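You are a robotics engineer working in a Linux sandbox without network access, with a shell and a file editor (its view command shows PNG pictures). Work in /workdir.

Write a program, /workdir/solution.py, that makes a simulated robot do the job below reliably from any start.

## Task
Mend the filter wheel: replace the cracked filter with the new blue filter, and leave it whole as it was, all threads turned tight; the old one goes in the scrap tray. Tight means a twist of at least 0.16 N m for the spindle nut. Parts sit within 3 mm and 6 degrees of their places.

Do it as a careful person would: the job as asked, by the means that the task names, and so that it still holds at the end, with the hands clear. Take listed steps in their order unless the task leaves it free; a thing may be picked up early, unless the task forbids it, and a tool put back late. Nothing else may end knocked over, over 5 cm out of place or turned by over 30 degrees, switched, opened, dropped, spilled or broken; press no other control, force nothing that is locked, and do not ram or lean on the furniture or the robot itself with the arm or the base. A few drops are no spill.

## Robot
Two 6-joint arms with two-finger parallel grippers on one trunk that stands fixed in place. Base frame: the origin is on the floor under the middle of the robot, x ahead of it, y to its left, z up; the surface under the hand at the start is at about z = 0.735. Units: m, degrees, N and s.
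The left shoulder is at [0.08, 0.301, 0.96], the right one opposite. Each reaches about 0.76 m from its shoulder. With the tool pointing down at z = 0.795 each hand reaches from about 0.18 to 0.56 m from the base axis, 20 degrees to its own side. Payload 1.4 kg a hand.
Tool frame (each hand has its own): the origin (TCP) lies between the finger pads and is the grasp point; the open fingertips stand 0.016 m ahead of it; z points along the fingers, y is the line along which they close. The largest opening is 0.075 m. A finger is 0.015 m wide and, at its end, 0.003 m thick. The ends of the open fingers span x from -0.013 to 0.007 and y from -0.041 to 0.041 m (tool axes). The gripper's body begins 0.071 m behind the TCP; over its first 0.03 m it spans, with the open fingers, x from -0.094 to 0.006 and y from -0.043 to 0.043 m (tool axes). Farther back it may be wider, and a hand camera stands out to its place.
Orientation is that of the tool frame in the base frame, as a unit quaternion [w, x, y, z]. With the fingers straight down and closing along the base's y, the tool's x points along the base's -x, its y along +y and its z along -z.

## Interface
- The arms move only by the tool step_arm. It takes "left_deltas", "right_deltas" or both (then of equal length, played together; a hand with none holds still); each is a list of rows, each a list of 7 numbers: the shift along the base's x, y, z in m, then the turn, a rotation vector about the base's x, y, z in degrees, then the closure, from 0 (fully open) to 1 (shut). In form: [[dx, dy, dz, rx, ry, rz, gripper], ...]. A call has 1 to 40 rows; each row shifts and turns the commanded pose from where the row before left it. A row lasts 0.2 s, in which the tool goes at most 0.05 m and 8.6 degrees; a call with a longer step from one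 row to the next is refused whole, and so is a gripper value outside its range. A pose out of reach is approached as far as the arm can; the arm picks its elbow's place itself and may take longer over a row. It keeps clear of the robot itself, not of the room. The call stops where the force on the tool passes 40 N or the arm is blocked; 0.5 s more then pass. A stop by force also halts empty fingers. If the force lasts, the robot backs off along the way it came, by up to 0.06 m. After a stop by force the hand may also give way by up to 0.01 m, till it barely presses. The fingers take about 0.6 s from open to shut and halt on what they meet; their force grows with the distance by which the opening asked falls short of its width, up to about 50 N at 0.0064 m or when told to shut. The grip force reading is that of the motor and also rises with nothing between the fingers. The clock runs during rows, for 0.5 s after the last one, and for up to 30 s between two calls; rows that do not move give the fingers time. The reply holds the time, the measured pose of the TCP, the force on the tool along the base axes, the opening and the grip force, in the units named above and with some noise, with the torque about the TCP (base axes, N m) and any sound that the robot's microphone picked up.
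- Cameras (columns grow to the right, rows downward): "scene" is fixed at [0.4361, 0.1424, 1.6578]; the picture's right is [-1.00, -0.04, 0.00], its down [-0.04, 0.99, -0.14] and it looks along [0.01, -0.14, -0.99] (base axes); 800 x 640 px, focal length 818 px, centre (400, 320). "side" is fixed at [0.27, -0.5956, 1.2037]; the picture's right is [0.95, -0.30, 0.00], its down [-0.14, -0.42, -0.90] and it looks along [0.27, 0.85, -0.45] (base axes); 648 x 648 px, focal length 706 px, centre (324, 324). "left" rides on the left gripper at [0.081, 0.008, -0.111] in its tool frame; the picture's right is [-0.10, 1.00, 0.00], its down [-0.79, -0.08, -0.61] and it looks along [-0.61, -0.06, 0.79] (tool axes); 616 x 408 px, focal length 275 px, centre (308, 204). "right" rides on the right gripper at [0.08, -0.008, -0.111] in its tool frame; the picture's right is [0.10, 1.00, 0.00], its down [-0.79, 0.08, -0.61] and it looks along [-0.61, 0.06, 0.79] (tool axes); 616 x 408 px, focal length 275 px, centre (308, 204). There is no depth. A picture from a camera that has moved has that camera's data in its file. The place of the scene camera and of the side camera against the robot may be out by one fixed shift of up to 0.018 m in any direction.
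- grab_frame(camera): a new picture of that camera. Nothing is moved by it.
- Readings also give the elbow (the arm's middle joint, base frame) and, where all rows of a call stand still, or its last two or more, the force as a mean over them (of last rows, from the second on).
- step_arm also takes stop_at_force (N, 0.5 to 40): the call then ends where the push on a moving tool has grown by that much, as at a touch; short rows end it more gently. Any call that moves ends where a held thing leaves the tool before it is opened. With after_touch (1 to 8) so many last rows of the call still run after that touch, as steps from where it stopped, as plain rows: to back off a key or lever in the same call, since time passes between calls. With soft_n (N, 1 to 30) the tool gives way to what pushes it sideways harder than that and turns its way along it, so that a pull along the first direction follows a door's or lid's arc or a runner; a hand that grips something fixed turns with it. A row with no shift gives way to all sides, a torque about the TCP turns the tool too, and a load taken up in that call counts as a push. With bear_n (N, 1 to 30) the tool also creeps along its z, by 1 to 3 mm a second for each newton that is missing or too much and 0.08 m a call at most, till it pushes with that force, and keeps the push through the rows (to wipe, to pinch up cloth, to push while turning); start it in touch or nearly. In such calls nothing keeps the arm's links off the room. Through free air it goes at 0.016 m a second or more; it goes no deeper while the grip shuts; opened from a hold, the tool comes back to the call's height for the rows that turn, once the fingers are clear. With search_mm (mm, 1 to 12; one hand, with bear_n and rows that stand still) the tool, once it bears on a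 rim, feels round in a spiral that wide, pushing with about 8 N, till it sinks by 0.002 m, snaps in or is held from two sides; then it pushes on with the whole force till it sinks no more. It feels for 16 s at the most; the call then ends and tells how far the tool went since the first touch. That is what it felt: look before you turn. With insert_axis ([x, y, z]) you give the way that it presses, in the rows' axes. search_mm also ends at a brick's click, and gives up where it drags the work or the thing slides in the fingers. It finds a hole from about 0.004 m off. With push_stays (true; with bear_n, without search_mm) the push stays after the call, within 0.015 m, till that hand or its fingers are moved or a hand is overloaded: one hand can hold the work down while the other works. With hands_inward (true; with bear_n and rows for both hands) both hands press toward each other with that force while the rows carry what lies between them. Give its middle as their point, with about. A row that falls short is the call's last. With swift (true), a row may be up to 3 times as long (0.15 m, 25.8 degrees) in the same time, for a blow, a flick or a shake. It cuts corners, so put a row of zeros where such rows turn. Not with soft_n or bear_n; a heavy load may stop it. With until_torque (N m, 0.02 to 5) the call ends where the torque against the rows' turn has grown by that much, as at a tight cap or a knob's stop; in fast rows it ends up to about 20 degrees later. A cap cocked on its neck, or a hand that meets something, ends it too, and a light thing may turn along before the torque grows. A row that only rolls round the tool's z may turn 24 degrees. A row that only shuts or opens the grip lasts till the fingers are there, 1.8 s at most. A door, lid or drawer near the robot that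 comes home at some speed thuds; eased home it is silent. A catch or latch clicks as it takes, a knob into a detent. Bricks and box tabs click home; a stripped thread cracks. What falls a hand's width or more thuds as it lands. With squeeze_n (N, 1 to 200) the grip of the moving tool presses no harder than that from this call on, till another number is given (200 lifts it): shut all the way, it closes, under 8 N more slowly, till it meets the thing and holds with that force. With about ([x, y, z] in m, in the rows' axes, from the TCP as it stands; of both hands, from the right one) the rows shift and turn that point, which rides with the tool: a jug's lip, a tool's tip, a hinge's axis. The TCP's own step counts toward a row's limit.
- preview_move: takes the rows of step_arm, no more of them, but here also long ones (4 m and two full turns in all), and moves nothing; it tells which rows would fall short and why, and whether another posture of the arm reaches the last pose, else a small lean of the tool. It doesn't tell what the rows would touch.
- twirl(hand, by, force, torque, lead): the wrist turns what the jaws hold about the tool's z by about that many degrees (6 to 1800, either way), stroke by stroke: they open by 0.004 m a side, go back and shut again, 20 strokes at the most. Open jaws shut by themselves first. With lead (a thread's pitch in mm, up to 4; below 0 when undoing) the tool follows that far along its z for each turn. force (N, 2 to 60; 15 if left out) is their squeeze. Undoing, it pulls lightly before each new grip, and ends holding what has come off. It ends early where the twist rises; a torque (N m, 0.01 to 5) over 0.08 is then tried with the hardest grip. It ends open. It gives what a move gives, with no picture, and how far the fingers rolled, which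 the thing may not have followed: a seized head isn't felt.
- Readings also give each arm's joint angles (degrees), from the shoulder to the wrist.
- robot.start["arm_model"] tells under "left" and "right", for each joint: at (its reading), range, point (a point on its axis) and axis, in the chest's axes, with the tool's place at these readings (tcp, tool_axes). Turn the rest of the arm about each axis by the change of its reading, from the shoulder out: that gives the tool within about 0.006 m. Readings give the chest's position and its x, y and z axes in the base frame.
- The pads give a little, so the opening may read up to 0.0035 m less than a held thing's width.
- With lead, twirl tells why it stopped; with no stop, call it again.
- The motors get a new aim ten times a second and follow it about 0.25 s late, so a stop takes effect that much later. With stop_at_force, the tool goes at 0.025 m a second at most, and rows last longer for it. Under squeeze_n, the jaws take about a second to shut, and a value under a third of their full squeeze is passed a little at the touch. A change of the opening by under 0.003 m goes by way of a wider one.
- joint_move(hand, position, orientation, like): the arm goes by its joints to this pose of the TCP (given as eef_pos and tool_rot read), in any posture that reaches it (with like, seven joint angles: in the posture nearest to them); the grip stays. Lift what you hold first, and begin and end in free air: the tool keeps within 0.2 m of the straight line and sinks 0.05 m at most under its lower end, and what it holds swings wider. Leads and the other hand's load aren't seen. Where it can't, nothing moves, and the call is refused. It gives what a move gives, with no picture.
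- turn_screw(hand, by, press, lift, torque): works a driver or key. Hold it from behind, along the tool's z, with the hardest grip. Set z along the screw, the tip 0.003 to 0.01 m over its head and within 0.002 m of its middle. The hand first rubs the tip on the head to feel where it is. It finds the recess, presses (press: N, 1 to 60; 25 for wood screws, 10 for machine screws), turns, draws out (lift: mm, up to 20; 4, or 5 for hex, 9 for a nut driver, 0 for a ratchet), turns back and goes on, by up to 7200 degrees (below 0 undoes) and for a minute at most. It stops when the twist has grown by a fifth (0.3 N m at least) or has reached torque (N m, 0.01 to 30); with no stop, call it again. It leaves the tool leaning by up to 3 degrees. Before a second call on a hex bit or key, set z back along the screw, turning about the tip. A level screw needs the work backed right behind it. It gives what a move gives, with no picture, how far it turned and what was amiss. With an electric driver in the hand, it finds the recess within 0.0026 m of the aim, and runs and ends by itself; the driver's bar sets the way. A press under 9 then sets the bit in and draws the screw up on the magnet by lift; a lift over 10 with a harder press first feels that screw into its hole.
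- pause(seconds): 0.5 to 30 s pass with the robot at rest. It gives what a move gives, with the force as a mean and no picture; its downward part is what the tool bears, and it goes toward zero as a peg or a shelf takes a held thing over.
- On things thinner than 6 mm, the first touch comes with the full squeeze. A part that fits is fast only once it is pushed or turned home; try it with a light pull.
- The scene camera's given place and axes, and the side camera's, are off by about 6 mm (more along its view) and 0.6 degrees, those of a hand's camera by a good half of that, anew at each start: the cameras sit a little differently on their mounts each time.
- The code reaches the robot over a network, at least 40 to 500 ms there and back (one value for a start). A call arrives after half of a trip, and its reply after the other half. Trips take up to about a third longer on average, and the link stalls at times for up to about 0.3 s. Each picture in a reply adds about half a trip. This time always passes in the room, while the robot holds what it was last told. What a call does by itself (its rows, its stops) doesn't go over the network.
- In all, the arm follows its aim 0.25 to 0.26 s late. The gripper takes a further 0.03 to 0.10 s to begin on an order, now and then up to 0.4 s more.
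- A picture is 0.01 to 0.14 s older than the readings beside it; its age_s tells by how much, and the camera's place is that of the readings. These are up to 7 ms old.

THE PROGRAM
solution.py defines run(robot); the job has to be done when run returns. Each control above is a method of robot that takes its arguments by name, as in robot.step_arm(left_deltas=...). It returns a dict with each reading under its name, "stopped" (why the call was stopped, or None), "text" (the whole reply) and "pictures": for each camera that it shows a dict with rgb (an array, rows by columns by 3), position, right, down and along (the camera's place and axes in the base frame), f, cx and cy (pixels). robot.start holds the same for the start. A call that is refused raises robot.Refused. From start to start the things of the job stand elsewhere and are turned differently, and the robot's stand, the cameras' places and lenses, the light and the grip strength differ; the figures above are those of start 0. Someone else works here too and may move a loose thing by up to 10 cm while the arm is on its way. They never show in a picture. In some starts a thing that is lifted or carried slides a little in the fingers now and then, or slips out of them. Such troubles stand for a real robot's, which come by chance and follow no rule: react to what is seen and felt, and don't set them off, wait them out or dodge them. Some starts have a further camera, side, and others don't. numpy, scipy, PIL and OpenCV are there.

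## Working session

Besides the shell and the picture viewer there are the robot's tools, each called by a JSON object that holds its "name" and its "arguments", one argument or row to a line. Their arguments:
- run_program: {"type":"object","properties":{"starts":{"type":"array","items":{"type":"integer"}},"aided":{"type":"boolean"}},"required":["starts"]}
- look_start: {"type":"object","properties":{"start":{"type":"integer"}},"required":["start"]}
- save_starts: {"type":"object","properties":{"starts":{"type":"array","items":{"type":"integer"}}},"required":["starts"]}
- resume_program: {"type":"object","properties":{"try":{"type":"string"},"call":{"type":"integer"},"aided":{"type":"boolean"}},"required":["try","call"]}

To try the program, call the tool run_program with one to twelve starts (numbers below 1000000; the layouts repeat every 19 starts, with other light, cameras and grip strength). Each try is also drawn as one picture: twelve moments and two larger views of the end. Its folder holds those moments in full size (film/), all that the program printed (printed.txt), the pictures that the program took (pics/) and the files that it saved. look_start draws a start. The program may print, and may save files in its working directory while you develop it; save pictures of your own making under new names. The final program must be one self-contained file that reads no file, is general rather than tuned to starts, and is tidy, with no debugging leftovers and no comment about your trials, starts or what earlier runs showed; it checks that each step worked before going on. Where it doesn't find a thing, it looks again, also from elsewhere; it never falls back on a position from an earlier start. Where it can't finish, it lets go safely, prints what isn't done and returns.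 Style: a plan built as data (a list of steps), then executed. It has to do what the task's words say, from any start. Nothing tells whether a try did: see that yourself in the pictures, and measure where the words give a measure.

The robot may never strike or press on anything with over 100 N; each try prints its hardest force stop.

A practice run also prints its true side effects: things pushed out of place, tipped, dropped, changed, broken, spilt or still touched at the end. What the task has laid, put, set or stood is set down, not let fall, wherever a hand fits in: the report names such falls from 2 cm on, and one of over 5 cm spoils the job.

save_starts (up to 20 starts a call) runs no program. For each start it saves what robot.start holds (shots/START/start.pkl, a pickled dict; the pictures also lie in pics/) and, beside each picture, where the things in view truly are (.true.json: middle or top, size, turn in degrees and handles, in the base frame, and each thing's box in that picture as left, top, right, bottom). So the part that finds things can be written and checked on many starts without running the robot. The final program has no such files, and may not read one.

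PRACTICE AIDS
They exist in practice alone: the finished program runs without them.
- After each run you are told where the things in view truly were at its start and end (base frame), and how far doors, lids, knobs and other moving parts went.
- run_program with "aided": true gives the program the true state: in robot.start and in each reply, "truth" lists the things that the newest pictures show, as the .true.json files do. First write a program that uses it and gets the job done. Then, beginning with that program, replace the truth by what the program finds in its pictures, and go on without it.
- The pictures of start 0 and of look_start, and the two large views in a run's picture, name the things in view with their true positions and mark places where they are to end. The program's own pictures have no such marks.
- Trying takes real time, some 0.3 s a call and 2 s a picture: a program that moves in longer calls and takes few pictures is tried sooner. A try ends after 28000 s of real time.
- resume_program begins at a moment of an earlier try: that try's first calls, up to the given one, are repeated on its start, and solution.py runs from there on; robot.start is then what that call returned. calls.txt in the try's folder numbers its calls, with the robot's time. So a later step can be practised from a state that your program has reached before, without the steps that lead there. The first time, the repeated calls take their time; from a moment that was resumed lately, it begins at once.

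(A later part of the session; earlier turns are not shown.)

```bash
cd /workdir && cat src/a_geom.py src/c_kin.py src/d_shapes.py src/e_things.py
```

```text
from dataclasses import dataclass
from functools import cached_property
from itertools import islice

import cv2
import numpy as np
from scipy.spatial.transform import Rotation

inv = np.linalg.inv
norm = np.linalg.norm
MM = 0.001
UP = np.array([0.0, 0.0, 1.0])
TABLE = 0.735
CELL = 0.01
GRID = np.mgrid[0.12:0.92:CELL, -0.56:0.68:CELL]
BENCH = np.c_[GRID.reshape(2, -1).T, np.full(GRID[0].size, TABLE)]


# ---------------------------------------------------------------- poses

def pose(rot=None, at=(0, 0, 0)):
    matrix = np.eye(4)
    if rot is not None:
        matrix[:3, :3] = rot
    matrix[:3, 3] = at
    return matrix


def turn(vector):
    """Rotation matrix of a rotation vector in degrees."""
    return Rotation.from_rotvec(np.array(vector, float), degrees=True).as_matrix()


def turn_of(rot):
    return Rotation.from_matrix(rot).as_rotvec(degrees=True)


def spun(degrees):
    return pose(turn(UP * degrees))


def shift(x=0.0, y=0.0, z=0.0):
    return pose(at=(x, y, z))


def raised(frame, height):
    return shift(z=height) @ frame


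def levelled(frame, z):
    """The same spot and heading, upright at height z."""
    return pose(turn(UP * heading(frame[:3, 0])), (*frame[:2, 3], z))


def between(start, end, count):
    """`count` evenly spaced poses that lead from `start` to `end`."""
    spin, way = turn_of(end[:3, :3] @ start[:3, :3].T), end[:3, 3] - start[:3, 3]
    return [pose(turn(spin * share) @ start[:3, :3], start[:3, 3] + way * share)
            for share in np.arange(1, count + 1) / count]


def apart(one, other):
    """Level distance between two poses."""
    return norm(one[:2, 3] - other[:2, 3])


def angle_between(one, other):
    return norm(turn_of(one[:3, :3] @ other[:3, :3].T))


def tilt_of(frame):
    return np.degrees(np.arccos(np.clip(frame[2, 2], -1, 1)))


def carry(frame, points):
    return np.asarray(points) @ frame[:3, :3].T + frame[:3, 3]


def heading(vector):
    return np.degrees(np.arctan2(vector[1], vector[0]))


def wrap(degrees, period=360.0):
    return (degrees + period / 2) % period - period / 2


def unit(vectors):
    return vectors / np.maximum(norm(vectors, axis=-1, keepdims=True), 1e-12)


def tool_turn(yaw, lean):
    """Fingers down, leaning out by `lean` towards the heading `yaw`."""
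    return turn(UP * yaw) @ turn([0, -lean, 0]) @ np.diag([-1.0, 1.0, -1.0])




def yaw_of(tool):
    return heading(np.cross(tool[:3, 1], UP))
# ---------------------------------------------------------------- reach

ARM_FOOT = {"left": np.array([0.06, 0.3, 0.96]), "right": np.array([0.06, -0.3, 0.96])}
UPPER_ARM, FOREARM, FOREARM_KINK = 0.264, 0.2523, 13.76


def joint_slack(side, tool):
    """Degrees left to the nearest joint limit at this tool pose; negative out of reach."""
    wrist = carry(tool, WRIST) - ARM_FOOT[side]
    out = unit(wrist * (1, 1, 0))
    across = np.cross(UP, out)
    fingers = tool[:3, 2]
    link = unit(fingers - (fingers @ across) * across)
    reach = wrist - 0.074 * link - 0.02 * out
    span = norm(reach)
    if span >= UPPER_ARM + FOREARM:
        return -1000 * (span - UPPER_ARM - FOREARM) - 10
    elbow = np.arccos((span ** 2 - UPPER_ARM ** 2 - FOREARM ** 2) / (2 * UPPER_ARM * FOREARM))
    shoulder = (np.arctan2(reach @ out, reach[2])
                - np.arctan2(FOREARM * np.sin(elbow), UPPER_ARM + FOREARM * np.cos(elbow)))
    pitch = np.degrees(np.arctan2(link @ out, link[2]) - shoulder - elbow) - FOREARM_KINK
    roll = np.degrees(np.arccos(np.clip(tool[:3, 0] @ np.cross(across, link), -1, 1)))
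    return min(88 - abs(wrap(pitch)), 118 - roll, (np.degrees(elbow) - 10) / 2, 161 - np.degrees(elbow))


def joint_lines(side, tool):
    """A point on each joint's axis, and that axis, from the shoulder to the wrist."""
    foot, fingers = ARM_FOOT[side], tool[:3, 2]
    wrist = carry(tool, WRIST)
    out = unit((wrist - foot) * (1, 1, 0))
    across = np.cross(UP, out)
    link = unit(fingers - (fingers @ across) * across)
    shoulder, knuckle = foot + 0.02 * out, wrist - 0.074 * link
    span = min(norm(knuckle - shoulder), UPPER_ARM + FOREARM - 1e-6)
    line = unit(knuckle - shoulder)
    along = (span ** 2 + UPPER_ARM ** 2 - FOREARM ** 2) / (2 * span)
    elbow = shoulder + along * line + np.sqrt(UPPER_ARM ** 2 - along ** 2) * np.cross(line, across)
    return [(foot, UP), (shoulder, across), (elbow, across), (knuckle, across),
            (wrist, np.cross(across, link)), (wrist, fingers)]


class Calibration:
    """Where the tool truly is, given its reading: joint offsets and sag, fitted to
    sightings of the module, plus what the newest sighting left unexplained."""

    NOISE = np.array([0.15] * 3 + [0.7 * MM] * 3)

    def __init__(self, side):
        self.side = side
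        self.sightings = []
        self.weights = np.zeros(self.effects(pose(tool_turn(0, 0), ARM_FOOT[side] + (0.3, 0, 0))).shape[1])
        self.rest = np.zeros(6)

    def effects(self, reading):
        at, mass = reading[:3, 3], carry(reading, (-0.04, 0, -0.12))
        lines = joint_lines(self.side, reading)
        screws = [np.r_[axis, np.radians(np.cross(axis, at - point))] for point, axis in lines]
        sags = [4 * screw * (np.cross(UP, mass - point) @ axis)
                for screw, (point, axis) in zip(screws[1:5], lines[1:5])]
        shifts = [np.r_[0, 0, 0, axis] for axis in np.diag([20, 20, 8]) * MM]
        mount = [np.r_[0, 0, 0, 0.4 * MM * axis] for axis in reading[:3, :3].T]
        return np.array([2.5 * screw for screw in screws] + sags + shifts + mount).T

    def learn(self, reading, truth, doubt):
        """Take in a sighting; `doubt` is its covariance, as turns and shifts of the tool."""
        error = np.r_[turn_of(truth[:3, :3] @ reading[:3, :3].T), truth[:3, 3] - reading[:3, 3]]
        effects, noise = self.effects(reading), np.diag(self.NOISE ** 2)
        scale = inv(np.linalg.cholesky(noise + doubt))
        self.sightings.append((reading[:3, 3], reading[:3, 2], scale @ effects, scale @ error))
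        alike = [sum(norm(at - a) < 0.02 and norm(way - w) < 0.1 for a, w, _, _ in self.sightings)
                 for at, way, _, _ in self.sightings]
        rows = np.vstack([s[2] / np.sqrt(n) for s, n in zip(self.sightings, alike)])
        values = np.concatenate([s[3] / np.sqrt(n) for s, n in zip(self.sightings, alike)])
        self.weights = np.linalg.solve(rows.T @ rows + np.eye(rows.shape[1]), rows.T @ values)
        self.rest = noise @ np.linalg.solve(noise + doubt, error - effects @ self.weights)

    def truth(self, reading):
        error = self.effects(reading) @ self.weights + self.rest
        return pose(turn(error[:3]) @ reading[:3, :3], reading[:3, 3] + error[3:])

    def reading(self, truth):
        reading = truth
        for _ in range(4):
            reading = reading @ inv(self.truth(reading)) @ truth
        return reading




# ---------------------------------------------------------------- shapes of the parts
# Each shape stands on its own origin; sizes are in millimetres.

def rim(radius, z, only=0, at=(0, 0), spacing=2.0):
    return circle(radius * MM, z * MM, only, np.multiply(at, MM), spacing * MM)


def drum(radius, foot, top, at=(0, 0)):
    return tuple(MM * np.array([*at, radius, foot, top]))


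def oblong(half_x, half_y, z, only, cut=0.0):
    """The four edges of a level rectangle, each `cut` short of the corners."""
    corners = MM * np.array([(half_x * x, half_y * y, z) for x, y in CORNERS])
    return [segment(a + unit(b - a) * cut * MM, b - unit(b - a) * cut * MM, 30, only)
            for a, b in zip(np.roll(corners, 1, 0), corners)]


def fence(half_x, half_y, radius, top):
    """A row of drums along a rectangle."""
    return [drum(radius, 0, top, point[:2] / MM) for point in joined(oblong(half_x, half_y, 0, 0))[0]]


def ring_shape(z=0.0, at=(0, 0), spacing=2.0):
    return Shape([rim(15.65, z, NEAR, at, spacing), rim(15.75, z + 13, FAR, at, spacing),
                  rim(12.4, z + 17, BACK, at, spacing)],
                 [drum(15.75, z, z + 13, at), drum(12.9, z + 13, z + 17.4, at)],
                 [drum(15.75, z + 1, z + 12, at)])


def open_module(vacant):
    """The module without its cover, and without the filter and ring of one slot."""
    collars = [drum(13.5, 32, 36, at) for at in SLOTS]
    wheel = PLATE + Shape([rim(9.75, 55.4)], [drum(9.7, 32, 55.4), drum(3, 55.4, 103)] + collars,
                          walls=[drum(6, 55.4, 103)])
    return sum((ring_shape(43, at, 2.5) for slot, at in enumerate(SLOTS) if slot != vacant), wheel)


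PITCH, THREAD = 1 * MM, 6 * MM
CORNERS = [(-1, -1), (1, -1), (1, 1), (-1, 1)]
SLOTS = [45 * turn(UP * angle)[:2, 0] for angle in range(30, 360, 60)]
PLATE = Shape(oblong(79.8, 79.8, 20.5, FAR) + oblong(79.25, 79.25, 1.9, NEAR) + [rim(66, 31.5)]
              + [rim(3.8, 23.4, 0, (69.07 * x, 69.07 * y)) for x, y in CORNERS],
              [drum(66, 26, 31.5)], walls=fence(70, 70, 10, 23))
SHUT_MODULE = PLATE + Shape([rim(64.05, 59.9, FAR)] + [rim(13.37, 60, 0, at, 3) for at in SLOTS],
                            [drum(64, 55, 59.9), drum(19.5, 60, 76), drum(23, 76, 90), drum(14, 90, 115)]
                            + [drum(17, 32, 56, at) for at in SLOTS])
NUT = Shape([rim(12.1, 18.3, spacing=1.5), rim(13.05, 7.3, NEAR, spacing=1.5), rim(3.4, 18.3)],
            [drum(12.1, 7, 18.3)], [drum(13.2, 8, 16)])
PULLEY = Shape([rim(22.2, 14), rim(22.25, 0.3, NEAR), rim(3.5, 14)], [drum(22.2, 0.3, 14)],
               [drum(22.6, 1, 13)])
COVER = Shape([rim(64, 4), rim(19, 19.75), rim(18.85, 4, NEAR), rim(3.6, 20)]
              + [rim(13.37, 4, 0, at, 2.5) for at in SLOTS],
              [drum(18.85, 4, 19.75), drum(64, 0, 4)], [drum(18.85, 5, 19)])
RING = ring_shape()
FILTER = Shape([rim(11.8, 0, NEAR, spacing=1.5), rim(12.05, 17.2, FAR, spacing=1.5),
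                rim(10.9, 18, NEAR, spacing=1.5)], [drum(12, 0, 17.2)], [drum(12.2, 1, 14)])
TRAY = Shape(oblong(55, 41.2, 25, FAR, 8) + oblong(54, 41.2, 1, NEAR, 8), [], walls=fence(53, 39, 2.5, 25))


# ---------------------------------------------------------------- the things, and finding them

@dataclass
class Berth:
    """A pose that rides on a base: the module, the tray, a hand, or the table (None)."""
    base: object
    local: np.ndarray

    @property
    def place(self):
        return self.local if self.base is None else self.base.place @ self.local


@dataclass
class Grip:
    """How a part is held: the fingertips' height over its foot, the opening on the way to it,
    the width that it reads (all mm), and the squeeze (N)."""
    tips: float
    opening: float
    width: float
    squeeze: float


@dataclass(eq=False)
class Thing:
    """Sizes in mm. `period`: the turn after which it looks the same again, 0 if it is round.
    `seat`: its height in the module. `lead_in`: how far over the seat it meets its guide.
    `glass`: the least and the most colour that its glass shows."""
    name: str
    shape: Shape
    radius: float
    height: float
    tint: object
    period: float = 0
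    grip: Grip = None
    seat: float = 0
    lead_in: float = 0
    glass: tuple = None
    at: Berth = None
    lost: bool = True

    def __post_init__(self):
        self.body = self.shape

    @property
    def place(self):
        return self.at.place

    @property
    def base(self):
        return self.at and self.at.base

    def put_at(self, place, base=None):
        self.at = Berth(base, place if base is None else inv(base.place) @ place)
        self.lost = False

    def mask(self, view):
        return self.tint(*np.moveaxis(view.colours, 2, 0)) & ~view.table


def coloured(wanted, tolerance):
    return lambda hue, saturation, value: (abs(wrap(hue - wanted)) < tolerance) & (saturation > 0.28)


def shaded(darkest, brightest):
    return lambda hue, saturation, value: ((darkest < value) & (value < brightest)
                                           & (saturation * value < 0.25))


def make_things():
    blue, filter_grip = coloured(220, 25), Grip(8.5, 34, 23.6, 24)
    things = [
        Thing("module", SHUT_MODULE, 88, 62, shaded(0, 9), 180),
        Thing("scrap tray", TRAY, 48, 25, coloured(0, 14), 180),
        Thing("new filter", FILTER, 12.5, 18, blue, 0, filter_grip, 32, 5, (0.2, 1)),
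        Thing("cracked filter", FILTER, 12.5, 18, blue, 0, filter_grip, 32, 5, (0, 0.3)),
        Thing("baffle ring", RING, 16, 17, shaded(0, 0.45), 0, Grip(3, 40, 30.6, 24), 43, 7),
        Thing("wheel cover", COVER, 64, 20, shaded(0.3, 9), 60, Grip(7, 55, 36.7, 25), 56, 47),
        Thing("belt pulley", PULLEY, 22.5, 14, coloured(24, 14), 0, Grip(3.5, 62, 43.0, 24), 76, 27),
        Thing("spindle nut", NUT, 13, 18, shaded(0.35, 9), 0, Grip(3, 40, 24.7, 30), 96, 7)]
    return {thing.name: thing for thing in things}


def tint_share(view, thing, feet):
    """How much of the thing's colour shows where it would stand, for each of these feet."""
    mask = thing.mask(view)
    return np.mean([view.coverage(mask, feet + UP * high * thing.height * MM, wide * thing.radius * MM)
                    for wide, high in ((0.4, 0.5), (0.9, 0.15), (0.8, 0.9))], 0)


def looks_like(view, thing, place):
    """Whether the thing's colours show at this place."""
    glass = thing.glass and glass_colour(view, carry(place, UP * thing.height * MM))
    return (tint_share(view, thing, place[None, :3, 3])[0] > 0.25
            and (glass is None or thing.glass[0] <= glass <= thing.glass[1]))


def likely_spots(view, thing, count=4):
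    """Spots with the thing's colour on them and bare table round them, the likeliest first."""
    radius = thing.radius * MM
    around = view.coverage(view.table, BENCH, 1.4 * radius + 0.02)
    score = tint_share(view, thing, BENCH) * np.minimum(around + 0.5, 2.5 * around).clip(0, 1)
    for _ in range(count):
        if score.max() < 0.25:
            return
        near = norm(BENCH - BENCH[score.argmax()], axis=1) < 1.5 * radius + CELL
        yield np.average(BENCH[near], 0, np.maximum(score[near] - 0.8 * score.max(), 0))
        score[near] = 0


def find_near(view, shape, place, spread, others):
    """Fit a shape that is a few millimetres from `place` at most; None if it is not there."""
    fits = [track(view, shape, place, spread, others, (4, 3, 2, 2), start)
            for start in comb(view, shape, place, 6 * MM, others=others) + [place]]
    best = max(fits, key=lambda fit: fit.share)
    return best if best.share > 0.55 and best.count > 30 else None


def search(view, thing, spread, others=(), accept=lambda fit: True):
    """Fit a thing that stands on the table: near its last place first, then anywhere."""
    def guesses():
        span, half = 0.011 + 0.3 * thing.radius * MM, thing.period / 2
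        facing = np.eye(4)
        if thing.at:
            facing = levelled(thing.place, TABLE if thing.lost else thing.place[2, 3])
            yield 0.72, facing
            for place in comb(view, thing.shape, facing, span, (0, -4, 4) if half else (0,), others):
                yield 0.62, place
        for spot in likely_spots(view, thing):
            yaws = np.arange(-half, half, 4) if half else (0,)
            for place in comb(view, thing.shape, pose(facing[:3, :3], spot), span, yaws, others)[:4]:
                yield 0.62, place

    for least, guess in guesses():
        fit = track(view, thing.shape, guess, spread, others)
        for enough, height in ((0.8, spread[5]), (least, spread[5] + 3 * MM)):
            if 0.35 < fit.share <= enough:
                fit = track(view, thing.shape, guess, (*spread[:5], height), others, (8, 6, 5, 4, 3, 2, 2), fit.place)
        if fit.share > least and fit.count > 12 + thing.radius and accept(fit) and looks_like(view, thing, fit.place):
            return fit
    return None


def glass_colour(view, centre):
    """Strength of the colour seen through a small level disc; None if the picture lacks it."""
    pixels = view.project(centre + np.vstack([circle(radius * MM, 0)[0] for radius in (1.5, 3, 4)]))
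    if not view.shows(pixels).all():
        return None
    hue, saturation, _ = view.sample(pixels[None], view.colours, fast=True)[0].T
    return abs((saturation * np.exp(1j * np.radians(hue))).mean())
```

```bash
cd /workdir && cat src/f_arm.py src/dev.py; cat x_break.py lib.py show.py
```

```text
# ---------------------------------------------------------------- cameras and arms

class Mishap(Exception):
    """A step went wrong in a way that another attempt may mend."""


class FixedCamera:
    def __init__(self, robot, name):
        self.robot, self.name, self.camera = robot, name, None

    @property
    def aligned(self):
        return self.camera is not None

    def faces(self, view, place):
        return True

    def look(self):
        return View(self.robot.grab_frame(camera=self.name)["pictures"][self.name], self.camera)

    def align(self, view, fit, place):
        self.camera = view.camera = place @ inv(fit.place) @ view.camera


class Arm:
    """One arm with its hand and camera. All poses are true ones, not readings."""

    def __init__(self, robot, side):
        self.robot, self.side = robot, side
        self.calibration = Calibration(side)
        self.mount = None
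        self.closure = 0.0
        self.load = None
        self.home = pose(tool_turn(0, 0), (0.27, 0.42 if side == "left" else -0.42, 0.98))
        self.note(robot.start)

    def note(self, reply):
        w, x, y, z = reply[self.side + "_tool_rot"]
        self.reading = pose(Rotation.from_quat([x, y, z, w]).as_matrix(), reply[self.side + "_eef_pos"])
        self.opening = reply[self.side + "_grip_width"]
        self.twist = reply[self.side + "_wrist_torque"][2]
        self.stopped = reply.get("stopped")

    @property
    def place(self):
        return self.calibration.truth(self.reading)

    @property
    def aligned(self):
        return len(self.calibration.sightings) >= 3

    def slack(self, tool):
        return joint_slack(self.side, tool @ inv(self.calibration.truth(tool)) @ tool)

    def send(self, rows, **options):
        rows = [[float(value) for value in (*row, self.closure)] for row in rows]
        self.note(self.robot.step_arm(**{self.side + "_deltas": rows}, **options))
        if self.load and self.opening < (self.load.grip.width - 7) * MM:
            part, self.load = self.load, None
            part.put_at(part.place)
            part.lost = True
            raise Mishap(f"the {part.name} slipped out of the fingers")

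    def follow(self, poses, **options):
        """Change the command by as much as these poses differ from one to the next."""
        readings = [self.calibration.reading(place) for place in poses]
        self.send([(*(b[:3, 3] - a[:3, 3]), *turn_of(b[:3, :3] @ a[:3, :3].T))
                   for a, b in zip(readings, readings[1:])], **options)

    def move(self, goal, pace=0.025, **options):
        """Go straight to a pose, `pace` metres a row."""
        start = self.place
        rows = max(norm(goal[:3, 3] - start[:3, 3]) / pace, angle_between(goal, start) / 7)
        self.follow([start] + between(start, goal, min(int(rows) + 1, 40)), **options)
        if self.stopped:
            raise Mishap(f"the {self.side} arm was stopped: {self.stopped}")

    def circle(self, axis, degrees, pitch=0.0, pace=7.5, **options):
        """Turn about an upright axis, `pace` degrees a row, following a thread of this pitch."""
        start = self.place
        self.follow([raised(axis @ spun(angle) @ inv(axis) @ start, pitch * angle / 360)
                     for angle in np.linspace(0, degrees, 1 + int(np.ceil(abs(degrees) / pace)))], **options)

    def feel(self, distance, stride=2 * MM, limit=2.2 * MM):
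        """Go straight up (or down, if negative) in short strides, as long as the hand keeps up.
        Takes back what it fell behind by, and tells whether it got all the way."""
        count = int(np.ceil(abs(distance) / stride))
        stride, aim, lag = distance / count, self.place, 0.0
        for _ in range(count):
            before = self.place[2, 3]
            self.follow([aim, raised(aim, stride)])
            aim = raised(aim, stride)
            lag = max(0.0, 0.9 * lag + abs(stride) - np.sign(stride) * (self.place[2, 3] - before))
            if lag > limit or self.stopped:
                self.follow([aim, raised(aim, -np.sign(stride) * lag)])
                return False
        return True

    def jiggle(self, axis, press=2.5 * MM, sway=2.4 * MM):
        """Press down lightly while swaying and twisting about an axis; tells whether the hand sank."""
        start = self.place
        path = [pose(at=turn(UP * angle / 8) @ (sway * np.sin(np.radians(angle)), 0, -press))
                @ axis @ spun(2.5 * np.sin(np.radians(angle / 2))) @ inv(axis) @ start
                for angle in np.linspace(0, 1440, 39)]
        self.follow([start] + path)
        sunk = start[2, 3] - self.place[2, 3]
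        self.follow([start, raised(start, max(0, press - sunk))])
        return sunk > 0.55 * press

    def jaws(self, opening, **options):
        self.closure = float(np.clip(1 - opening / FULL_OPENING, 0, 1))
        self.send([np.zeros(6)], **options)

    def picture(self):
        return self.robot.grab_frame(camera=self.side)["pictures"][self.side]

    def find_camera(self):
        """Learn how the camera sits on the hand, from the fingers in its picture."""
        shots = []
        for opening in (0.03, 0.075):
            self.jaws(opening)
            shots.append((self.picture(), self.opening))
        self.mount = find_mount(self.side, shots)
        return self.mount is not None

    def faces(self, view, place):
        """Whether a place is seen well: from close by, or from high up and not at the picture's margin."""
        central = abs(view.project(place[:3, 3] + 0.03 * UP) - view.centre) < (125, 170)
        return apart(self.place, place) < 0.07 or central.all() and self.place[2, 3] > TABLE + 0.14

    def look(self):
        view = View(self.picture(), self.place @ self.mount)
        mask_fingers(view, self.place, self.opening)
        return view

    def align(self, view, fit, place):
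        """Learn from a landmark that stands at `place` but was seen as `fit`."""
        spread = np.kron(np.eye(2), place[:3, :3])
        spread[3:, :3] = np.radians(np.cross(place[:3, :3].T, self.place[:3, 3] - place[:3, 3]).T)
        self.calibration.learn(self.reading, place @ inv(fit.place) @ self.place, 2 * spread @ fit.doubt @ spread.T)
        view.camera = self.place @ self.mount


# ================================================================ development harness
import pickle, time, sys, os
np.set_printoptions(precision=2,suppress=True,linewidth=220)
LOG=open('log.txt','w'); SHOTS=[]; DEV=dict(n=0,truth=[],job=None,clock=0)
def log(*a): print(*a,file=LOG,flush=True)
class Count:
    def __init__(s,robot): s._r=robot;s.start=robot.start;s.Refused=robot.Refused
    def __getattr__(s,k):
        if k.startswith('_'): raise AttributeError(k)
        f=getattr(s._r,k)
        def g(**kw):
            DEV['n']+=1;r=f(**kw);DEV['reply']=r;DEV['clock']=r.get('clock',DEV['clock'])
            if k=='grab_frame': DEV['truth']=r.get('truth',[])
            return r
        return g
def _rel(p):
    m=DEV['job'].scene.module
    return (p[:3,3]-(m.place[:3,3] if m.at else 0))*1e3
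_send=Arm.send
def send(s,rows,**k):
    before=s.place
    try: _send(s,rows,**k)
    finally:
        r=DEV['reply'];who=sys._getframe(1)
        while who.f_code.co_name in('follow','move','send','circle'): who=who.f_back
        extra=''.join(' | '+l for l in r['text'].split('\n') if l and not l.startswith(('left_','right_','chest','clock','left joint','right joint')))
        log(f"{DEV['n']:4d} t{DEV['clock']:.0f} {s.side[0]} {who.f_code.co_name} n{len(rows)} cmd{np.sum(rows,0)[:3]*1e3} got{(s.place-before)[:3,3]*1e3} at{_rel(s.place)} y{yaw_of(s.place):.0f} l{180-tilt_of(s.place):.0f} F{np.array(r[s.side+'_wrist_force'])} Mz{s.twist:.2f} w{s.opening*1e3:.1f}"+(f" STOP {s.stopped}" if s.stopped else '')+extra[:200])
Arm.send=send
_track=track;FITS=[]
def track(view,shape,guess,spread,others=(),*a,**k):
    f=_track(view,shape,guess,spread,others,*a,**k)
    view.fits=getattr(view,'fits',[])+[(shape,f,others,view.camera)]
    who=sys._getframe(1).f_code.co_name
    if who=='<genexpr>' or who=='find_near' or who=='<listcomp>': view.fits.pop()
    elif who!='search': log(f"       fit {who} share{f.share:.2f} n{f.count} d{(f.place-guess)[:3,3]*1e3} turn{turn_of(f.place[:3,:3]@guess[:3,:3].T)}")
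    return f
_search=search
def search(view,thing,*a,**k):
    n=len(getattr(view,'fits',[]));f=_search(view,thing,*a,**k);tried=getattr(view,'fits',[])[n:]
    if f: log(f"       {thing.name} share{f.share:.2f} n{f.count} tries{len(tried)}"+(f" d{(f.place-thing.place)[:3,3]*1e3} turn{turn_of(f.place[:3,:3]@thing.place[:3,:3].T)}" if thing.at else f" at{f.place[:3,3]}"))
    else: log(f"       {thing.name} NOT FOUND {[round(float(t[1].share),2) for t in tried][:8]}")
    if tried: view.fits=view.fits[:n]+[tried[-1] if f else max(tried,key=lambda t:t[1].share)]
    return f
_near=find_near
def find_near(view,shape,place,spread,others):
    f=_near(view,shape,place,spread,others)
    if f: view.fits=view.fits+[(shape,f,others,view.camera)];log(f"       near share{f.share:.2f} n{f.count} d{(f.place-place)[:3,3]*1e3} turn{turn_of(f.place[:3,:3]@place[:3,:3].T)}")
    else: log('       near NONE')
    return f
_observe=Scene.observe
def flush():
    v=DEV.pop('view',None)
    if v is None: return
    marks=[];c=v.camera
    for shape,f,others,cam in getattr(v,'fits',[]):
        v.camera=cam;marks.append(v.project(carry(f.place,shape.outline(v,f.place,others)[0])).astype(np.float32))
    v.camera=c
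    SHOTS.append(dict(v.meta,rgb=cv2.imencode('.png',v.rgb)[1].tobytes(),camera=c,given=v.given,fingers=cv2.imencode('.png',v.fingers)[1].tobytes(),f=v.focal,centre=v.centre,marks=marks,sure=v.sure))
def observe(s,camera):
    flush();who=sys._getframe(1)
    if who.f_code.co_name in('check',): who=who.f_back
    name=getattr(camera,'side',None) or camera.name
    log(f"{DEV['n']+1:4d} look#{len(SHOTS)} {name} {who.f_code.co_name}")
    v=_observe(s,camera);DEV['view']=v
    v.meta=dict(tag=f"{name[0]}:{who.f_code.co_name}",call=DEV['n'],truth=DEV['truth'],step=DEV.get('step'),slot=s.slot,tool=getattr(camera,'place',None),opening=getattr(camera,'opening',0),
        places={k:(t.place,getattr(t.base,'name',None) or getattr(t.base,'side',None),t.lost) for k,t in s.things.items() if t.at})
    load=getattr(camera,'load',None);M=[t for t in DEV['truth'] if t['name']=='filter module']
    if load and M:
        c=carry(load.place,(0,0,load.height*MM/2))-s.module.place[:3,3]
        T=[t for t in DEV['truth'] if load.name.split()[-1] in t['name'] and t['name']!='filter module']
        R=turn(UP*wrap(heading(s.module.place[:3,0])-M[0]['yaw'],180))
        E=[(c-R@(np.array(t['centre'])-(*M[0]['centre'][:2],TABLE)),t) for t in T]
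        if E: e,t=min(E,key=lambda e:norm(e[0]));log(f"       belief-truth {t['name']} {e*1e3} tilt{t['tilt']}/{tilt_of(load.place):.1f}")
    return v
Scene.observe=observe
_choose=Handler.choose
def choose(s,part,source,berth):
    t=time.time();c=_choose(s,part,source,berth);log(f"       choose {part.name} {source.place[:2,3]}->{berth.place[:2,3]}: {c} {time.time()-t:.1f}s");return c
Handler.choose=choose
class Saver(pickle.Pickler):
    def persistent_id(s,o):
        if isinstance(o,Count): return ('robot',)
        if isinstance(o,type) and o.__name__ in('Job','Scene','Arm','FixedCamera','Calibration','Thing','Berth','Grip','Shape'): return ('cls',o.__name__)
        if callable(o) and getattr(o,'__name__','')=='<lambda>': return ('none',)
def save_state(job,index):
    with open(f'state_{index}.pkl','wb') as f: Saver(f).dump((job,DEV['n']))
def load_state(path,robot):
    class L(pickle.Unpickler):
        def persistent_load(s,p): return robot if p[0]=='robot' else globals()[p[1]] if p[0]=='cls' else None
    job,DEV['n']=L(open(path,'rb')).load()
    for k,new in make_things().items():
        old=job.scene.things[k];old.__dict__.update({a:b for a,b in new.__dict__.items() if a not in('at','lost')})
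    job.tried=[]
    if job.scene.slot is not None: job.scene.module.body=open_module(job.scene.slot)
    return job
_print=print
def print(*a,**k):
    _print(*a,**k)
    if 'file' not in k: log('PRINT',*a)
ATTEMPTS=3
def run(robot):
    robot=Count(robot);t0=time.time()
    job=DEV['job']=load_state(f'/workdir/runs/{RESUME[0]}/state_{RESUME[1]}.pkl',robot) if RESUME else Job(robot)
    try:
        for index,step in list(enumerate(PLAN))[RESUME[1] if RESUME else 0:UNTIL]:
            DEV['step']=index;save_state(job,index);log(f"STEP {index} {describe(*step)} call {DEV['n']} real {time.time()-t0:.0f}s")
            if not job.perform(*step):
                job.perform(Job.recover);job.perform(Job.withdraw);print('Not done from',describe(*step));return
        save_state(job,UNTIL or len(PLAN));log(f"STEP end call {DEV['n']}")
        if 'extra' in globals(): extra(job)
        print(f"Done t={DEV['clock']:.0f} calls={DEV['n']} pics={len(SHOTS)}")
    finally:
        flush();pickle.dump(SHOTS,open('shots.pkl','wb'))
def extra(job):
    arm,nut=job.arms['left'],job.scene.things['spindle nut']
    for _ in job.strokes(arm,nut,1):
        T=[]
        for k in range(14):
            arm.circle(nut.place,2);T.append(arm.twist)
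        print('breakaway',np.array(T));arm.jaws(.04);arm.move(raised(arm.place,.05));return
import pickle,glob,sys,os
for _f in sorted(glob.glob('/workdir/src/[a-z]_*.py')): exec(open(_f).read())
from mont import montage
np.set_printoptions(precision=2,suppress=True,linewidth=200)
def shots(run): return pickle.load(open(sorted(glob.glob('/workdir/runs/'+run+'*'))[0]+'/shots.pkl','rb'))
def view_of(s):
    g=s['given'];c=s['centre']+.5
    rgb=s['rgb'] if isinstance(s['rgb'],np.ndarray) else cv2.imdecode(np.frombuffer(s['rgb'],np.uint8),1)
    v=View(dict(right=g[:3,0],down=g[:3,1],along=g[:3,2],position=g[:3,3],rgb=rgb,f=s['f'],cx=c[0],cy=c[1]),s['camera']);v.fingers=s['fingers'] if isinstance(s['fingers'],np.ndarray) else cv2.imdecode(np.frombuffer(s['fingers'],np.uint8),0);v.tool=s.get('tool');return v
def draw(v,sets,box=None,z=3,label=''):
    x0,y0,x1,y1=box or (0,0,*v.rgb.shape[1::-1]);x0,y0=max(0,int(x0)),max(0,int(y0))
    i=v.rgb[y0:int(y1),x0:int(x1),::-1];i=(255*(i/255.)**0.7).astype(np.uint8);i=cv2.resize(i,None,fx=z,fy=z,interpolation=cv2.INTER_CUBIC)
    for P,col in zip(sets,[(0,255,0),(0,255,255),(255,0,255),(0,0,255)]*9):
        for u in P: cv2.circle(i,tuple(np.round((u-[x0,y0]+.5)*z-.5).astype(int).tolist()),1,col,-1)
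    cv2.putText(i,label,(4,18),0,.6,(0,255,255),2);return i
def adjust(build,P,prior,obs,rounds=(3,3,2,2,2,2),verbose=True):
    """P: dict mm; prior: dict sigma mm (default 1); obs: list of dict(v,place,spread,others,kind)"""
    names=list(P);P0=dict(P);P=dict(P)
    for o in obs:o['guess']=o['place'].copy()
    for reach in rounds:
        H=np.diag([prior.get(n,1.)**-2. for n in names]);g=H@np.array([P[n]-P0[n] for n in names])
        for o in obs:
            v=o['v'];mk=lambda Q:build({k:x*MM for k,x in Q.items()},o.get('kind'))
            sh=mk(P);f=track(v,sh,o['guess'],o['spread'],o.get('others',()),reaches=(reach,reach,2),start=o['place']);o['place']=pl=f.place;o['fit']=f;o['shape']=sh
            pts,tg,seen=sh.seen(v,pl,o.get('others',()));pts,tg=pts[seen],tg[seen];eye=carry(inv(pl),v.eye)
            U=v.project(carry(pl,pts));N=v.normals(carry(pl,pts),tg@pl[:3,:3].T);off,st=v.edges(U,N,reach)
            w=np.clip((st-3)/12,0,1)/(1+(off/(.2*reach))**2)/.4**2
            A=[]
            for n in names:
                q=mk({**P,n:P[n]+1e-4}).contour(eye)[0]
                A.append(((v.project(carry(pl,q[seen]))-U)*N).sum(1)/1e-4 if len(q)==len(seen) else 0*off)
            A=np.array(A).T
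            B=np.array([((v.project(carry(nudged(pl,p),pts))-U)*N).sum(1)/p.sum() for p in np.diag([1e-3]*3+[1e-6]*3)]).T
            BB=inv(B.T@(w[:,None]*B)+np.diag(np.array(o['spread'],float)**-2));AB=A.T@(w[:,None]*B)
            H+=A.T@(w[:,None]*A)-AB@BB@AB.T;g+=A.T@(w*-off)
        d=-np.linalg.solve(H,g)
        if verbose>1: print(d)
        for n,x in zip(names,d):P[n]+=x
    if verbose:
        print(' '.join(f"{n}={P[n]:.2f}({s:.2f})" for n,s in zip(names,np.sqrt(np.diag(inv(H))))));print('shares',np.array([o['fit'].share for o in obs]))
    return P
def sheet(obs,half=None,z=3,cols=4):
    ims=[]
    for o in obs:
        U=o['v'].project(carry(o['place'],o['shape'].outline(o['v'],o['place'],o.get('others',()))[0]));c=(U.max(0)+U.min(0))/2
        ims.append(draw(o['v'],[U],(c[0]-half,c[1]-half,c[0]+half,c[1]+half),z,f"{o['fit'].share:.2f}"))
    cv2.imwrite('/workdir/v/a.png',montage(ims,cols))
def true_module(S):
    """precise true module pose from the rounded centres of things on it"""
    T=[s['truth'] for s in S if sum(t['name']=='baffle ring' for t in s['truth'])>=5][0];M=[t for t in T if t['name']=='filter module'][0]
    P=np.array([t['centre'][:2] for t in T if t['name']=='baffle ring']);best=None
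    for yaw in np.arange(-.5,.51,.05)+M['yaw']:
        Q=np.array(SLOTS)*MM@turn(UP*yaw)[:2,:2].T
        for dx in np.arange(-.5,.51,.05)*MM:
            for dy in np.arange(-.5,.51,.05)*MM:
                c=np.array(M['centre'][:2])+(dx,dy);D=P[:,None]-(Q+c);e=D[np.arange(len(P)),norm(D,axis=2).argmin(1)]
                if abs(e).max()<=.5001*MM: best=(best or [])+[(yaw,*c)]
    y,a,b=np.mean(best,0);return pose(turn(UP*y),(a,b,TABLE))
def true_place(s,name,TM,height):
    mod,near=s['places']['module'][0],s['places'][name][0]
    if abs(wrap(heading(mod[:3,0])-heading(TM[:3,0])))>90: TM=TM@spun(180)
    W=mod@inv(TM);T=[t for t in s['truth'] if name.split()[-1] in t['name'] and t['name']!='filter module']
    if not T: return None,None
    t=min(T,key=lambda t:norm(carry(W,t['centre'])-near[:3,3]))
    return pose(turn(UP*heading(near[:3,0])),carry(W,t['centre'])-UP*height*MM/2),t
import sys,pickle,glob,cv2,numpy as np
from mont import *
# usage: show.py run idx,idx,.. x0 y0 x1 y1 zoom cols
run=sorted(glob.glob('runs/*'))[-1] if sys.argv[1]=='last' else sorted(glob.glob('runs/'+sys.argv[1]+'*'))[0]
S=pickle.load(open(run+'/shots.pkl','rb'))
if len(sys.argv)==2: print(' '.join(f"{i}:{s['tag']}" for i,s in enumerate(S)));sys.exit()
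idx=[int(i) for i in sys.argv[2].split(',')]
x0,y0,x1,y1,z,cols=map(float,sys.argv[3:9]) if len(sys.argv)>3 else (158,0,458,280,2,3)
ims=[]
for k in idx:
    s=S[k];i=s['rgb'] if isinstance(s['rgb'],np.ndarray) else cv2.imdecode(np.frombuffer(s['rgb'],np.uint8),1)
    i=i[int(y0):int(y1),int(x0):int(x1),::-1];i=(255*(i/255.)**0.75).astype(np.uint8)
    i=cv2.resize(i,None,fx=z,fy=z,interpolation=cv2.INTER_CUBIC)
    for col,P in zip([(0,255,0),(0,255,255),(255,0,255)],s.get('marks',[])):
        for u in P: cv2.circle(i,tuple(np.round((u-[x0,y0]+.5)*z-.5).astype(int).tolist()),1,col,-1)
    cv2.putText(i,f"{k}:{s['tag']}",(4,18),0,.6,(0,255,255),2);ims.append(i)
cv2.imwrite('v/a.png',montage(ims,int(cols)))
```

```bash
cd /workdir && cat src/b_vision.py
```

```text
# ---------------------------------------------------------------- pictures

class View:
    """A picture with its camera; `fingers` masks what the hand itself hides."""

    def __init__(self, picture, camera=None):
        axes = np.array([picture["right"], picture["down"], picture["along"]]).T
        self.given = pose(Rotation.from_matrix(axes).as_matrix(), picture["position"])
        self.camera = self.given if camera is None else camera
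        self.rgb = np.asarray(picture["rgb"])
        self.image = cv2.GaussianBlur(self.rgb.astype(np.float32), (0, 0), 0.6)
        self.focal = picture["f"]
        self.centre = np.array([picture["cx"], picture["cy"]]) - 0.5
        self.fingers = np.zeros(self.rgb.shape[:2], np.uint8)

    @property
    def eye(self):
        return self.camera[:3, 3]

    def project(self, points):
        local = (np.asarray(points) - self.eye) @ self.camera[:3, :3]
        return local[..., :2] / np.maximum(local[..., 2:], 1e-3) * self.focal + self.centre

    def normals(self, points, tangents):
        along = unit(self.project(points + 1e-4 * tangents) - self.project(points))
        return np.stack([along[..., 1], -along[..., 0]], -1)

    def shows(self, pixels, margin=4):
        size = np.array(self.rgb.shape[1::-1])
        inside = ((pixels > margin) & (pixels < size - 1 - margin)).all(-1)
        index = np.clip(pixels, 0, size - 1).astype(int)
        return inside & (self.fingers[index[..., 1], index[..., 0]] == 0)

    def sample(self, pixels, image=None, fast=False):
        pixels = np.asarray(pixels, np.float32)
        flat = pixels.reshape(-1, pixels.shape[-2], 2)
        image = self.image if image is None else image
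        values = cv2.remap(image, flat[..., 0], flat[..., 1], cv2.INTER_LINEAR if fast else cv2.INTER_CUBIC,
                           borderMode=cv2.BORDER_REPLICATE)
        return values.reshape(pixels.shape[:-1] + image.shape[2:])

    @cached_property
    def table(self):
        """Mask of the bare table top: the largest smooth, colourless region."""
        level = np.log(cv2.GaussianBlur(self.image, (0, 0), 1.0) + 8)
        slope = np.hypot(cv2.Sobel(level, -1, 1, 0), cv2.Sobel(level, -1, 0, 1)).max(2) / 8
        smooth = (slope < 0.016) & (self.fingers == 0) & (np.ptp(level, axis=2) < 0.45)
        smooth = cv2.morphologyEx(smooth.astype(np.uint8), cv2.MORPH_OPEN, np.ones((3, 3), np.uint8))
        count, labels = cv2.connectedComponents(smooth, connectivity=4)
        pixels = self.project(BENCH)
        column, row = pixels[self.shows(pixels)].astype(int).T
        votes = np.bincount(labels[row, column], minlength=count + 1)
        votes[0] = 0
        return (labels == votes.argmax()) & (votes.max() > 0)

    @cached_property
    def colours(self):
        """Hue (degrees), saturation and brightness, with the table as the white."""
        white = np.median(self.image[self.table if self.table.sum() > 500 else self.fingers == 0], axis=0)
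        return cv2.cvtColor(self.image / np.maximum(white, 1), cv2.COLOR_RGB2HSV)

    def coverage(self, mask, centres, radius):
        """Which share of a level circle about each centre the mask covers."""
        pixels = self.project(centres[:, None] + circle(radius, 0, spacing=radius)[0])
        return (self.sample(pixels, mask.astype(np.float32), fast=True) * self.shows(pixels)).mean(1)

    def edges(self, pixels, normals, reach):
        """Offset and strength of the best edge within `reach` pixels along each normal."""
        steps = np.arange(-reach - 1, reach + 1.01, 0.5)
        across = np.c_[-normals[:, 1], normals[:, 0]][:, None]
        line = pixels[:, None] + steps[None, :, None] * normals[:, None]
        profile = sum(self.sample(line + side * across) for side in (-0.7, 0, 0.7)) / 3
        slope = norm(profile[:, 2:] - profile[:, :-2], axis=2)
        steps = steps[1:-1]
        inner = slope[:, 1:-1]
        peaks = (inner >= slope[:, :-2]) & (inner >= slope[:, 2:])
        merit = peaks * inner * np.exp(-0.5 * (steps[1:-1] / (0.8 * reach)) ** 2)
        rows, best = np.arange(len(pixels)), merit.argmax(1) + 1
        before, peak, after = (slope[rows, best + k] for k in (-1, 0, 1))
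        offset = steps[best] + 0.25 * (before - after) / np.minimum(before - 2 * peak + after, -1e-6)
        return offset, peak * (merit.max(1) > 0)


NEAR, FAR, BACK = 1, -1, -2


def circle(radius, z, only=0, at=(0.0, 0.0), spacing=2.0 * MM):
    """Points, tangents and sides of a level edge; `only` keeps its NEAR or FAR half, or its BACK third."""
    count = int(np.clip(2 * np.pi * radius / spacing, 14, 110))
    angle = np.arange(count) * 2 * np.pi / count
    cos, sin = np.cos(angle), np.sin(angle)
    return (np.c_[at[0] + radius * cos, at[1] + radius * sin, np.full(count, z)],
            np.c_[-sin, cos, np.zeros(count)], np.full(count, only))


def segment(start, end, count, only=0):
    start, end = np.array(start, float), np.array(end, float)
    share = (np.arange(count)[:, None] + 0.5) / count
    return start + share * (end - start), np.tile(unit(end - start), (count, 1)), np.full(count, only)


def joined(pieces):
    return tuple(np.concatenate(part) for part in zip(*pieces))


def hidden(points, eye, drums, slack=0.6 * MM):
    """Which points lie behind upright drums (x, y, radius, foot, top) as seen from `eye`."""
    ray = eye - points
    rise = np.where(abs(ray[:, 2]) < 1e-6, 1e-6, ray[:, 2])
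    result = np.zeros(len(points), bool)
    for x, y, radius, foot, top in drums:
        enter = np.clip((foot + abs(slack) / 2 - points[:, 2]) / rise, 0, 1)
        leave = np.clip((top - slack - points[:, 2]) / rise, 0, 1)
        off = points[:, :2] - (x, y)
        nearest = np.clip(-(off * ray[:, :2]).sum(1) / ((ray[:, :2] ** 2).sum(1) + 1e-12), enter, leave)
        result |= (leave > enter) & (norm(off + nearest[:, None] * ray[:, :2], axis=1) < radius - slack)
    return result


class Shape:
    """A rigid thing: its edges, the drums that hide edges, drums whose flanks show, and
    further drums that only count as obstacles."""

    def __init__(self, edges, drums, flanks=(), walls=()):
        self.edges, self.drums, self.flanks, self.walls = map(list, (edges, drums, flanks, walls))
        self.solids = np.array(self.drums + self.flanks + self.walls)

    def __add__(self, other):
        return Shape(self.edges + other.edges, self.drums + other.drums,
                     self.flanks + other.flanks, self.walls + other.walls)

    def contour(self, eye):
        """All edge points and tangents, and which of them face an eye in the shape's frame."""
        pieces = list(self.edges)
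        for x, y, radius, foot, top in self.flanks:
            distance = norm(eye[:2] - (x, y))
            if distance > 1.5 * radius:
                for side in (-1, 1):
                    angle = np.arctan2(eye[1] - y, eye[0] - x) + side * np.arccos(radius / distance)
                    u, v = x + radius * np.cos(angle), y + radius * np.sin(angle)
                    pieces.append(segment((u, v, foot), (u, v, top), max(2, int((top - foot) / (2.6 * MM)))))
        points, tangents, only = joined(pieces)
        towards = (np.cross(tangents, UP) * unit((eye - points) * (1, 1, 0))).sum(1)
        facing = only * towards >= 1.3 * (only == BACK)
        return points, tangents, facing & ~hidden(points, eye, self.drums)

    def seen(self, view, place, others=()):
        points, tangents, seen = self.contour(carry(inv(place), view.eye))
        placed = carry(place, points)
        seen &= view.shows(view.project(placed))
        for shape, where in others:
            back = inv(where)
            seen &= ~hidden(carry(back, placed), carry(back, view.eye), shape.drums, -1.5 * MM)
        return points, tangents, seen

    def outline(self, view, place, others=()):
        """The edge points, with tangents, that the view shows of the thing at `place`."""
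        points, tangents, seen = self.seen(view, place, others)
        return points[seen], tangents[seen]


@dataclass
class Fit:
    """A place found in a picture, the share and the number of outline points that matched,
    and the covariance of three turns and three shifts in the shape's axes."""
    place: np.ndarray
    share: float
    count: int
    doubt: np.ndarray


def nudged(place, change):
    return place @ pose(turn(change[:3]), change[3:])


def track(view, shape, guess, spread, others=(), reaches=(6, 5, 4, 3, 2, 2), start=None, yaw=None):
    """Fit a shape's edges to a picture. `spread` is the prior about `guess`: three turns
    (degrees) and three shifts (m), in the shape's own axes or in those of the heading `yaw`."""
    axes = np.kron(np.eye(2), np.eye(3) if yaw is None else guess[:3, :3].T @ turn(UP * yaw))
    prior = axes @ np.diag(np.array(spread, float) ** -2) @ axes.T
    relative = np.eye(4) if start is None else inv(guess) @ start
    change = np.r_[turn_of(relative[:3, :3]), relative[:3, 3]]
    probes = np.diag([1e-3] * 3 + [1e-6] * 3)
    for reach in reaches:
        place = nudged(guess, change)
        points, tangents = shape.outline(view, place, others)
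        if len(points) < 10:
            return Fit(guess, 0.0, 0, inv(prior))
        pixels = view.project(carry(place, points))
        normals = view.normals(carry(place, points), tangents @ place[:3, :3].T)
        offset, strength = view.edges(pixels, normals, reach)
        found = pixels + offset[:, None] * normals
        trust = np.clip((strength - 3) / 12, 0, 1)

        def misfit(trial):
            return ((view.project(carry(nudged(guess, trial), points)) - found) * normals).sum(1)

        base = misfit(change)
        slopes = np.array([(misfit(change + probe) - base) / probe.sum() for probe in probes]).T
        step = np.zeros(6)
        for _ in range(6):
            error = base + slopes @ step
            weight = trust / (1 + (error / (0.2 * reach)) ** 2) / 0.4 ** 2
            normal = slopes.T @ (weight[:, None] * slopes) + prior
            step = -np.linalg.solve(normal, slopes.T @ (weight * base) + prior @ change)
        change = change + step
    matched = (abs(base + slopes @ step) < 0.6) & (strength > 5)
    return Fit(nudged(guess, change), matched.mean(), int(matched.sum()), inv(normal))


def comb(view, shape, guess, span, yaws=(0,), others=()):
    """Slide and spin a shape about a guess: its best place for each yaw, the likeliest first."""
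    pitch = 1.4 * norm(view.eye - guess[:3, 3]) / view.focal
    line = np.arange(-span, span + 1e-9, max(pitch, span / 22))
    grid = np.array([(x, y, 0) for x in line for y in line])
    found = []
    for yaw in yaws:
        place = guess @ spun(yaw)
        points, tangents = shape.outline(view, place, others)
        if len(points) < 15:
            continue
        thin = slice(None, None, 1 + len(points) // 120)
        points, tangents = carry(place, points[thin]), tangents[thin] @ place[:3, :3].T
        pixels, out = view.project(points + grid[:, None]), 1.3 * view.normals(points, tangents)
        step = norm(view.sample(pixels + out, fast=True) - view.sample(pixels - out, fast=True), axis=-1)
        score = (step / (step + 12) * view.shows(pixels)).mean(1)
        found.append((score.max(), pose(at=grid[score.argmax()]) @ place))
    return [place for _, place in sorted(found, key=lambda pair: -pair[0])]


# ---------------------------------------------------------------- the hand in its own picture

MOUNT = {"left": pose(turn([-28.488, -31.356, 91.734]), (0.0805, 0.0080, -0.1107)),
         "right": pose(turn([-30.596, -27.718, 81.108]), (0.0805, -0.0078, -0.1106))}
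FINGER = MM * np.array([[-41.9, 1.8, -27.0], [-7.6, -0.3, 11.5], [5.8, 0.2, 16.45],
                        [7.05, 2.7, 16.15], [7.2, 7.5, -11.9], [7.4, 21.7, -46.0]])
WRIST = np.array([-0.044, 0, -0.1663])
LENS = np.array([0.081, 0, -0.111])
FULL_OPENING = 0.0752


def finger_corners(side, opening):
    return (FINGER + (0, opening / 2, 0)) * (1, side, 1)


def finger_edges(opening):
    """Outline points of both fingers in the tool's frame; normals point off the finger."""
    pieces = []
    for side in (-1, 1):
        corners = finger_corners(side, opening)
        for k, count in enumerate((16, 6, 2, 12, 16)):
            points, tangents, _ = segment(corners[k], corners[k + 1], count)
            pieces.append((points, side * tangents))
    return joined(pieces)


def finger_skin():
    """Points all over one shut finger, about 3 mm apart."""
    corners = np.vstack([FINGER, MM * np.array([[-85, 2, -60], [7, 0, -60], [-60, 15, -60]])])
    shares = np.array([(a, b, 40 - a - b) for a in range(41) for b in range(41 - a)]) / 40
    faces = ((1, 2, 3), (1, 3, 4), (0, 1, 4), (0, 4, 5), (0, 5, 8), (0, 6, 8), (0, 1, 2), (0, 2, 7), (0, 6, 7))
    points = np.vstack([FINGER] + [shares @ corners[list(face)] for face in faces])
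    return points[np.unique(np.floor(points / (3.5 * MM)), axis=0, return_index=True)[1]]


SKIN = finger_skin()


def hand_points(opening):
    """Points on the fingers, the camera with its stalk, and the wrist, in the tool's frame."""
    cube = np.mgrid[-1:2, -1:2, -1:2].reshape(3, -1).T
    return np.vstack([(SKIN + (0, opening / 2, 0)) * (1, side, 1) for side in (-1, 1)]
                     + [LENS + cube * (0.011, 0.019, 0.011), np.linspace(LENS, LENS * UP, 8),
                        WRIST + 0.04 * unit(cube)])


def mask_fingers(view, tool, opening):
    height, width = view.fingers.shape
    lowest = height
    for side in (-1, 1):
        corners = view.project(carry(tool, finger_corners(side, opening)))
        lowest = min(lowest, corners[0, 1] - 3)
        feet = [(corners[-1, 0] + side * 70, corners[-1, 1] + 60), (corners[0, 0], height)]
        cv2.fillPoly(view.fingers, [np.int32(np.round(np.vstack([corners, feet])))], 1)
    view.fingers[int(lowest):, width // 6:-width // 8] = 1
    view.fingers = cv2.dilate(view.fingers, np.ones((5, 5), np.uint8))


def find_mount(side, shots):
    """The camera's true place on the hand, from (picture, opening) pairs; None if unclear."""
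    nominal = MOUNT[side]
    views = [(View(picture, nominal), *finger_edges(opening)) for picture, opening in shots]
    grid = np.mgrid[-10:10.1:1.25, -10:10.1:1.25, -10:10.1:1.25].reshape(3, -1).T * MM
    contrast = 0
    for view, points, tangents in views:
        grey = cv2.GaussianBlur(view.image.mean(2), (0, 0), 1.5)
        pixels, out = view.project(points - grid[:, None]), 2 * view.normals(points, tangents)
        step = view.sample(pixels + out, grey) - view.sample(pixels - out, grey)
        contrast = contrast + np.clip(step, -20, 60).sum(1)
    change = np.r_[0, 0, 0, grid[contrast.argmax()]]
    spread = np.array([0.25] * 3 + [2.5 * MM] * 3)
    probes = np.diag([1e-3] * 3 + [1e-6] * 3)

    def mounted(trial):
        return pose(turn(trial[:3]) @ nominal[:3, :3], nominal[:3, 3] + trial[3:])

    def pixels_at(trial):
        for view, _, _ in views:
            view.camera = mounted(trial)
        return [view.project(points) for view, points, _ in views]

    for reach in (4, 3, 2, 2, 2):
        pixels = pixels_at(change)
        normals = [view.normals(points, tangents) for view, points, tangents in views]
        found = [view.edges(p, n, reach) for (view, _, _), p, n in zip(views, pixels, normals)]
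        offset, strength = (np.concatenate(part) for part in zip(*found))
        pixels, normals = np.vstack(pixels), np.vstack(normals)
        slopes = np.array([((np.vstack(pixels_at(change + probe)) - pixels) * normals).sum(1) / probe.sum()
                           for probe in probes]).T
        step = np.zeros(6)
        for _ in range(6):
            weight = (strength > 10) / (1 + ((slopes @ step - offset) / (0.15 * reach)) ** 2) / 0.3 ** 2
            normal = slopes.T @ (weight[:, None] * slopes) + np.diag(spread ** -2.0)
            step = np.linalg.solve(normal, slopes.T @ (weight * offset) - change / spread ** 2)
        change = change + step
    matched = (abs(slopes @ step - offset) < 0.6) & (strength > 10)
    return mounted(change) if matched.mean() > 0.55 else None
```

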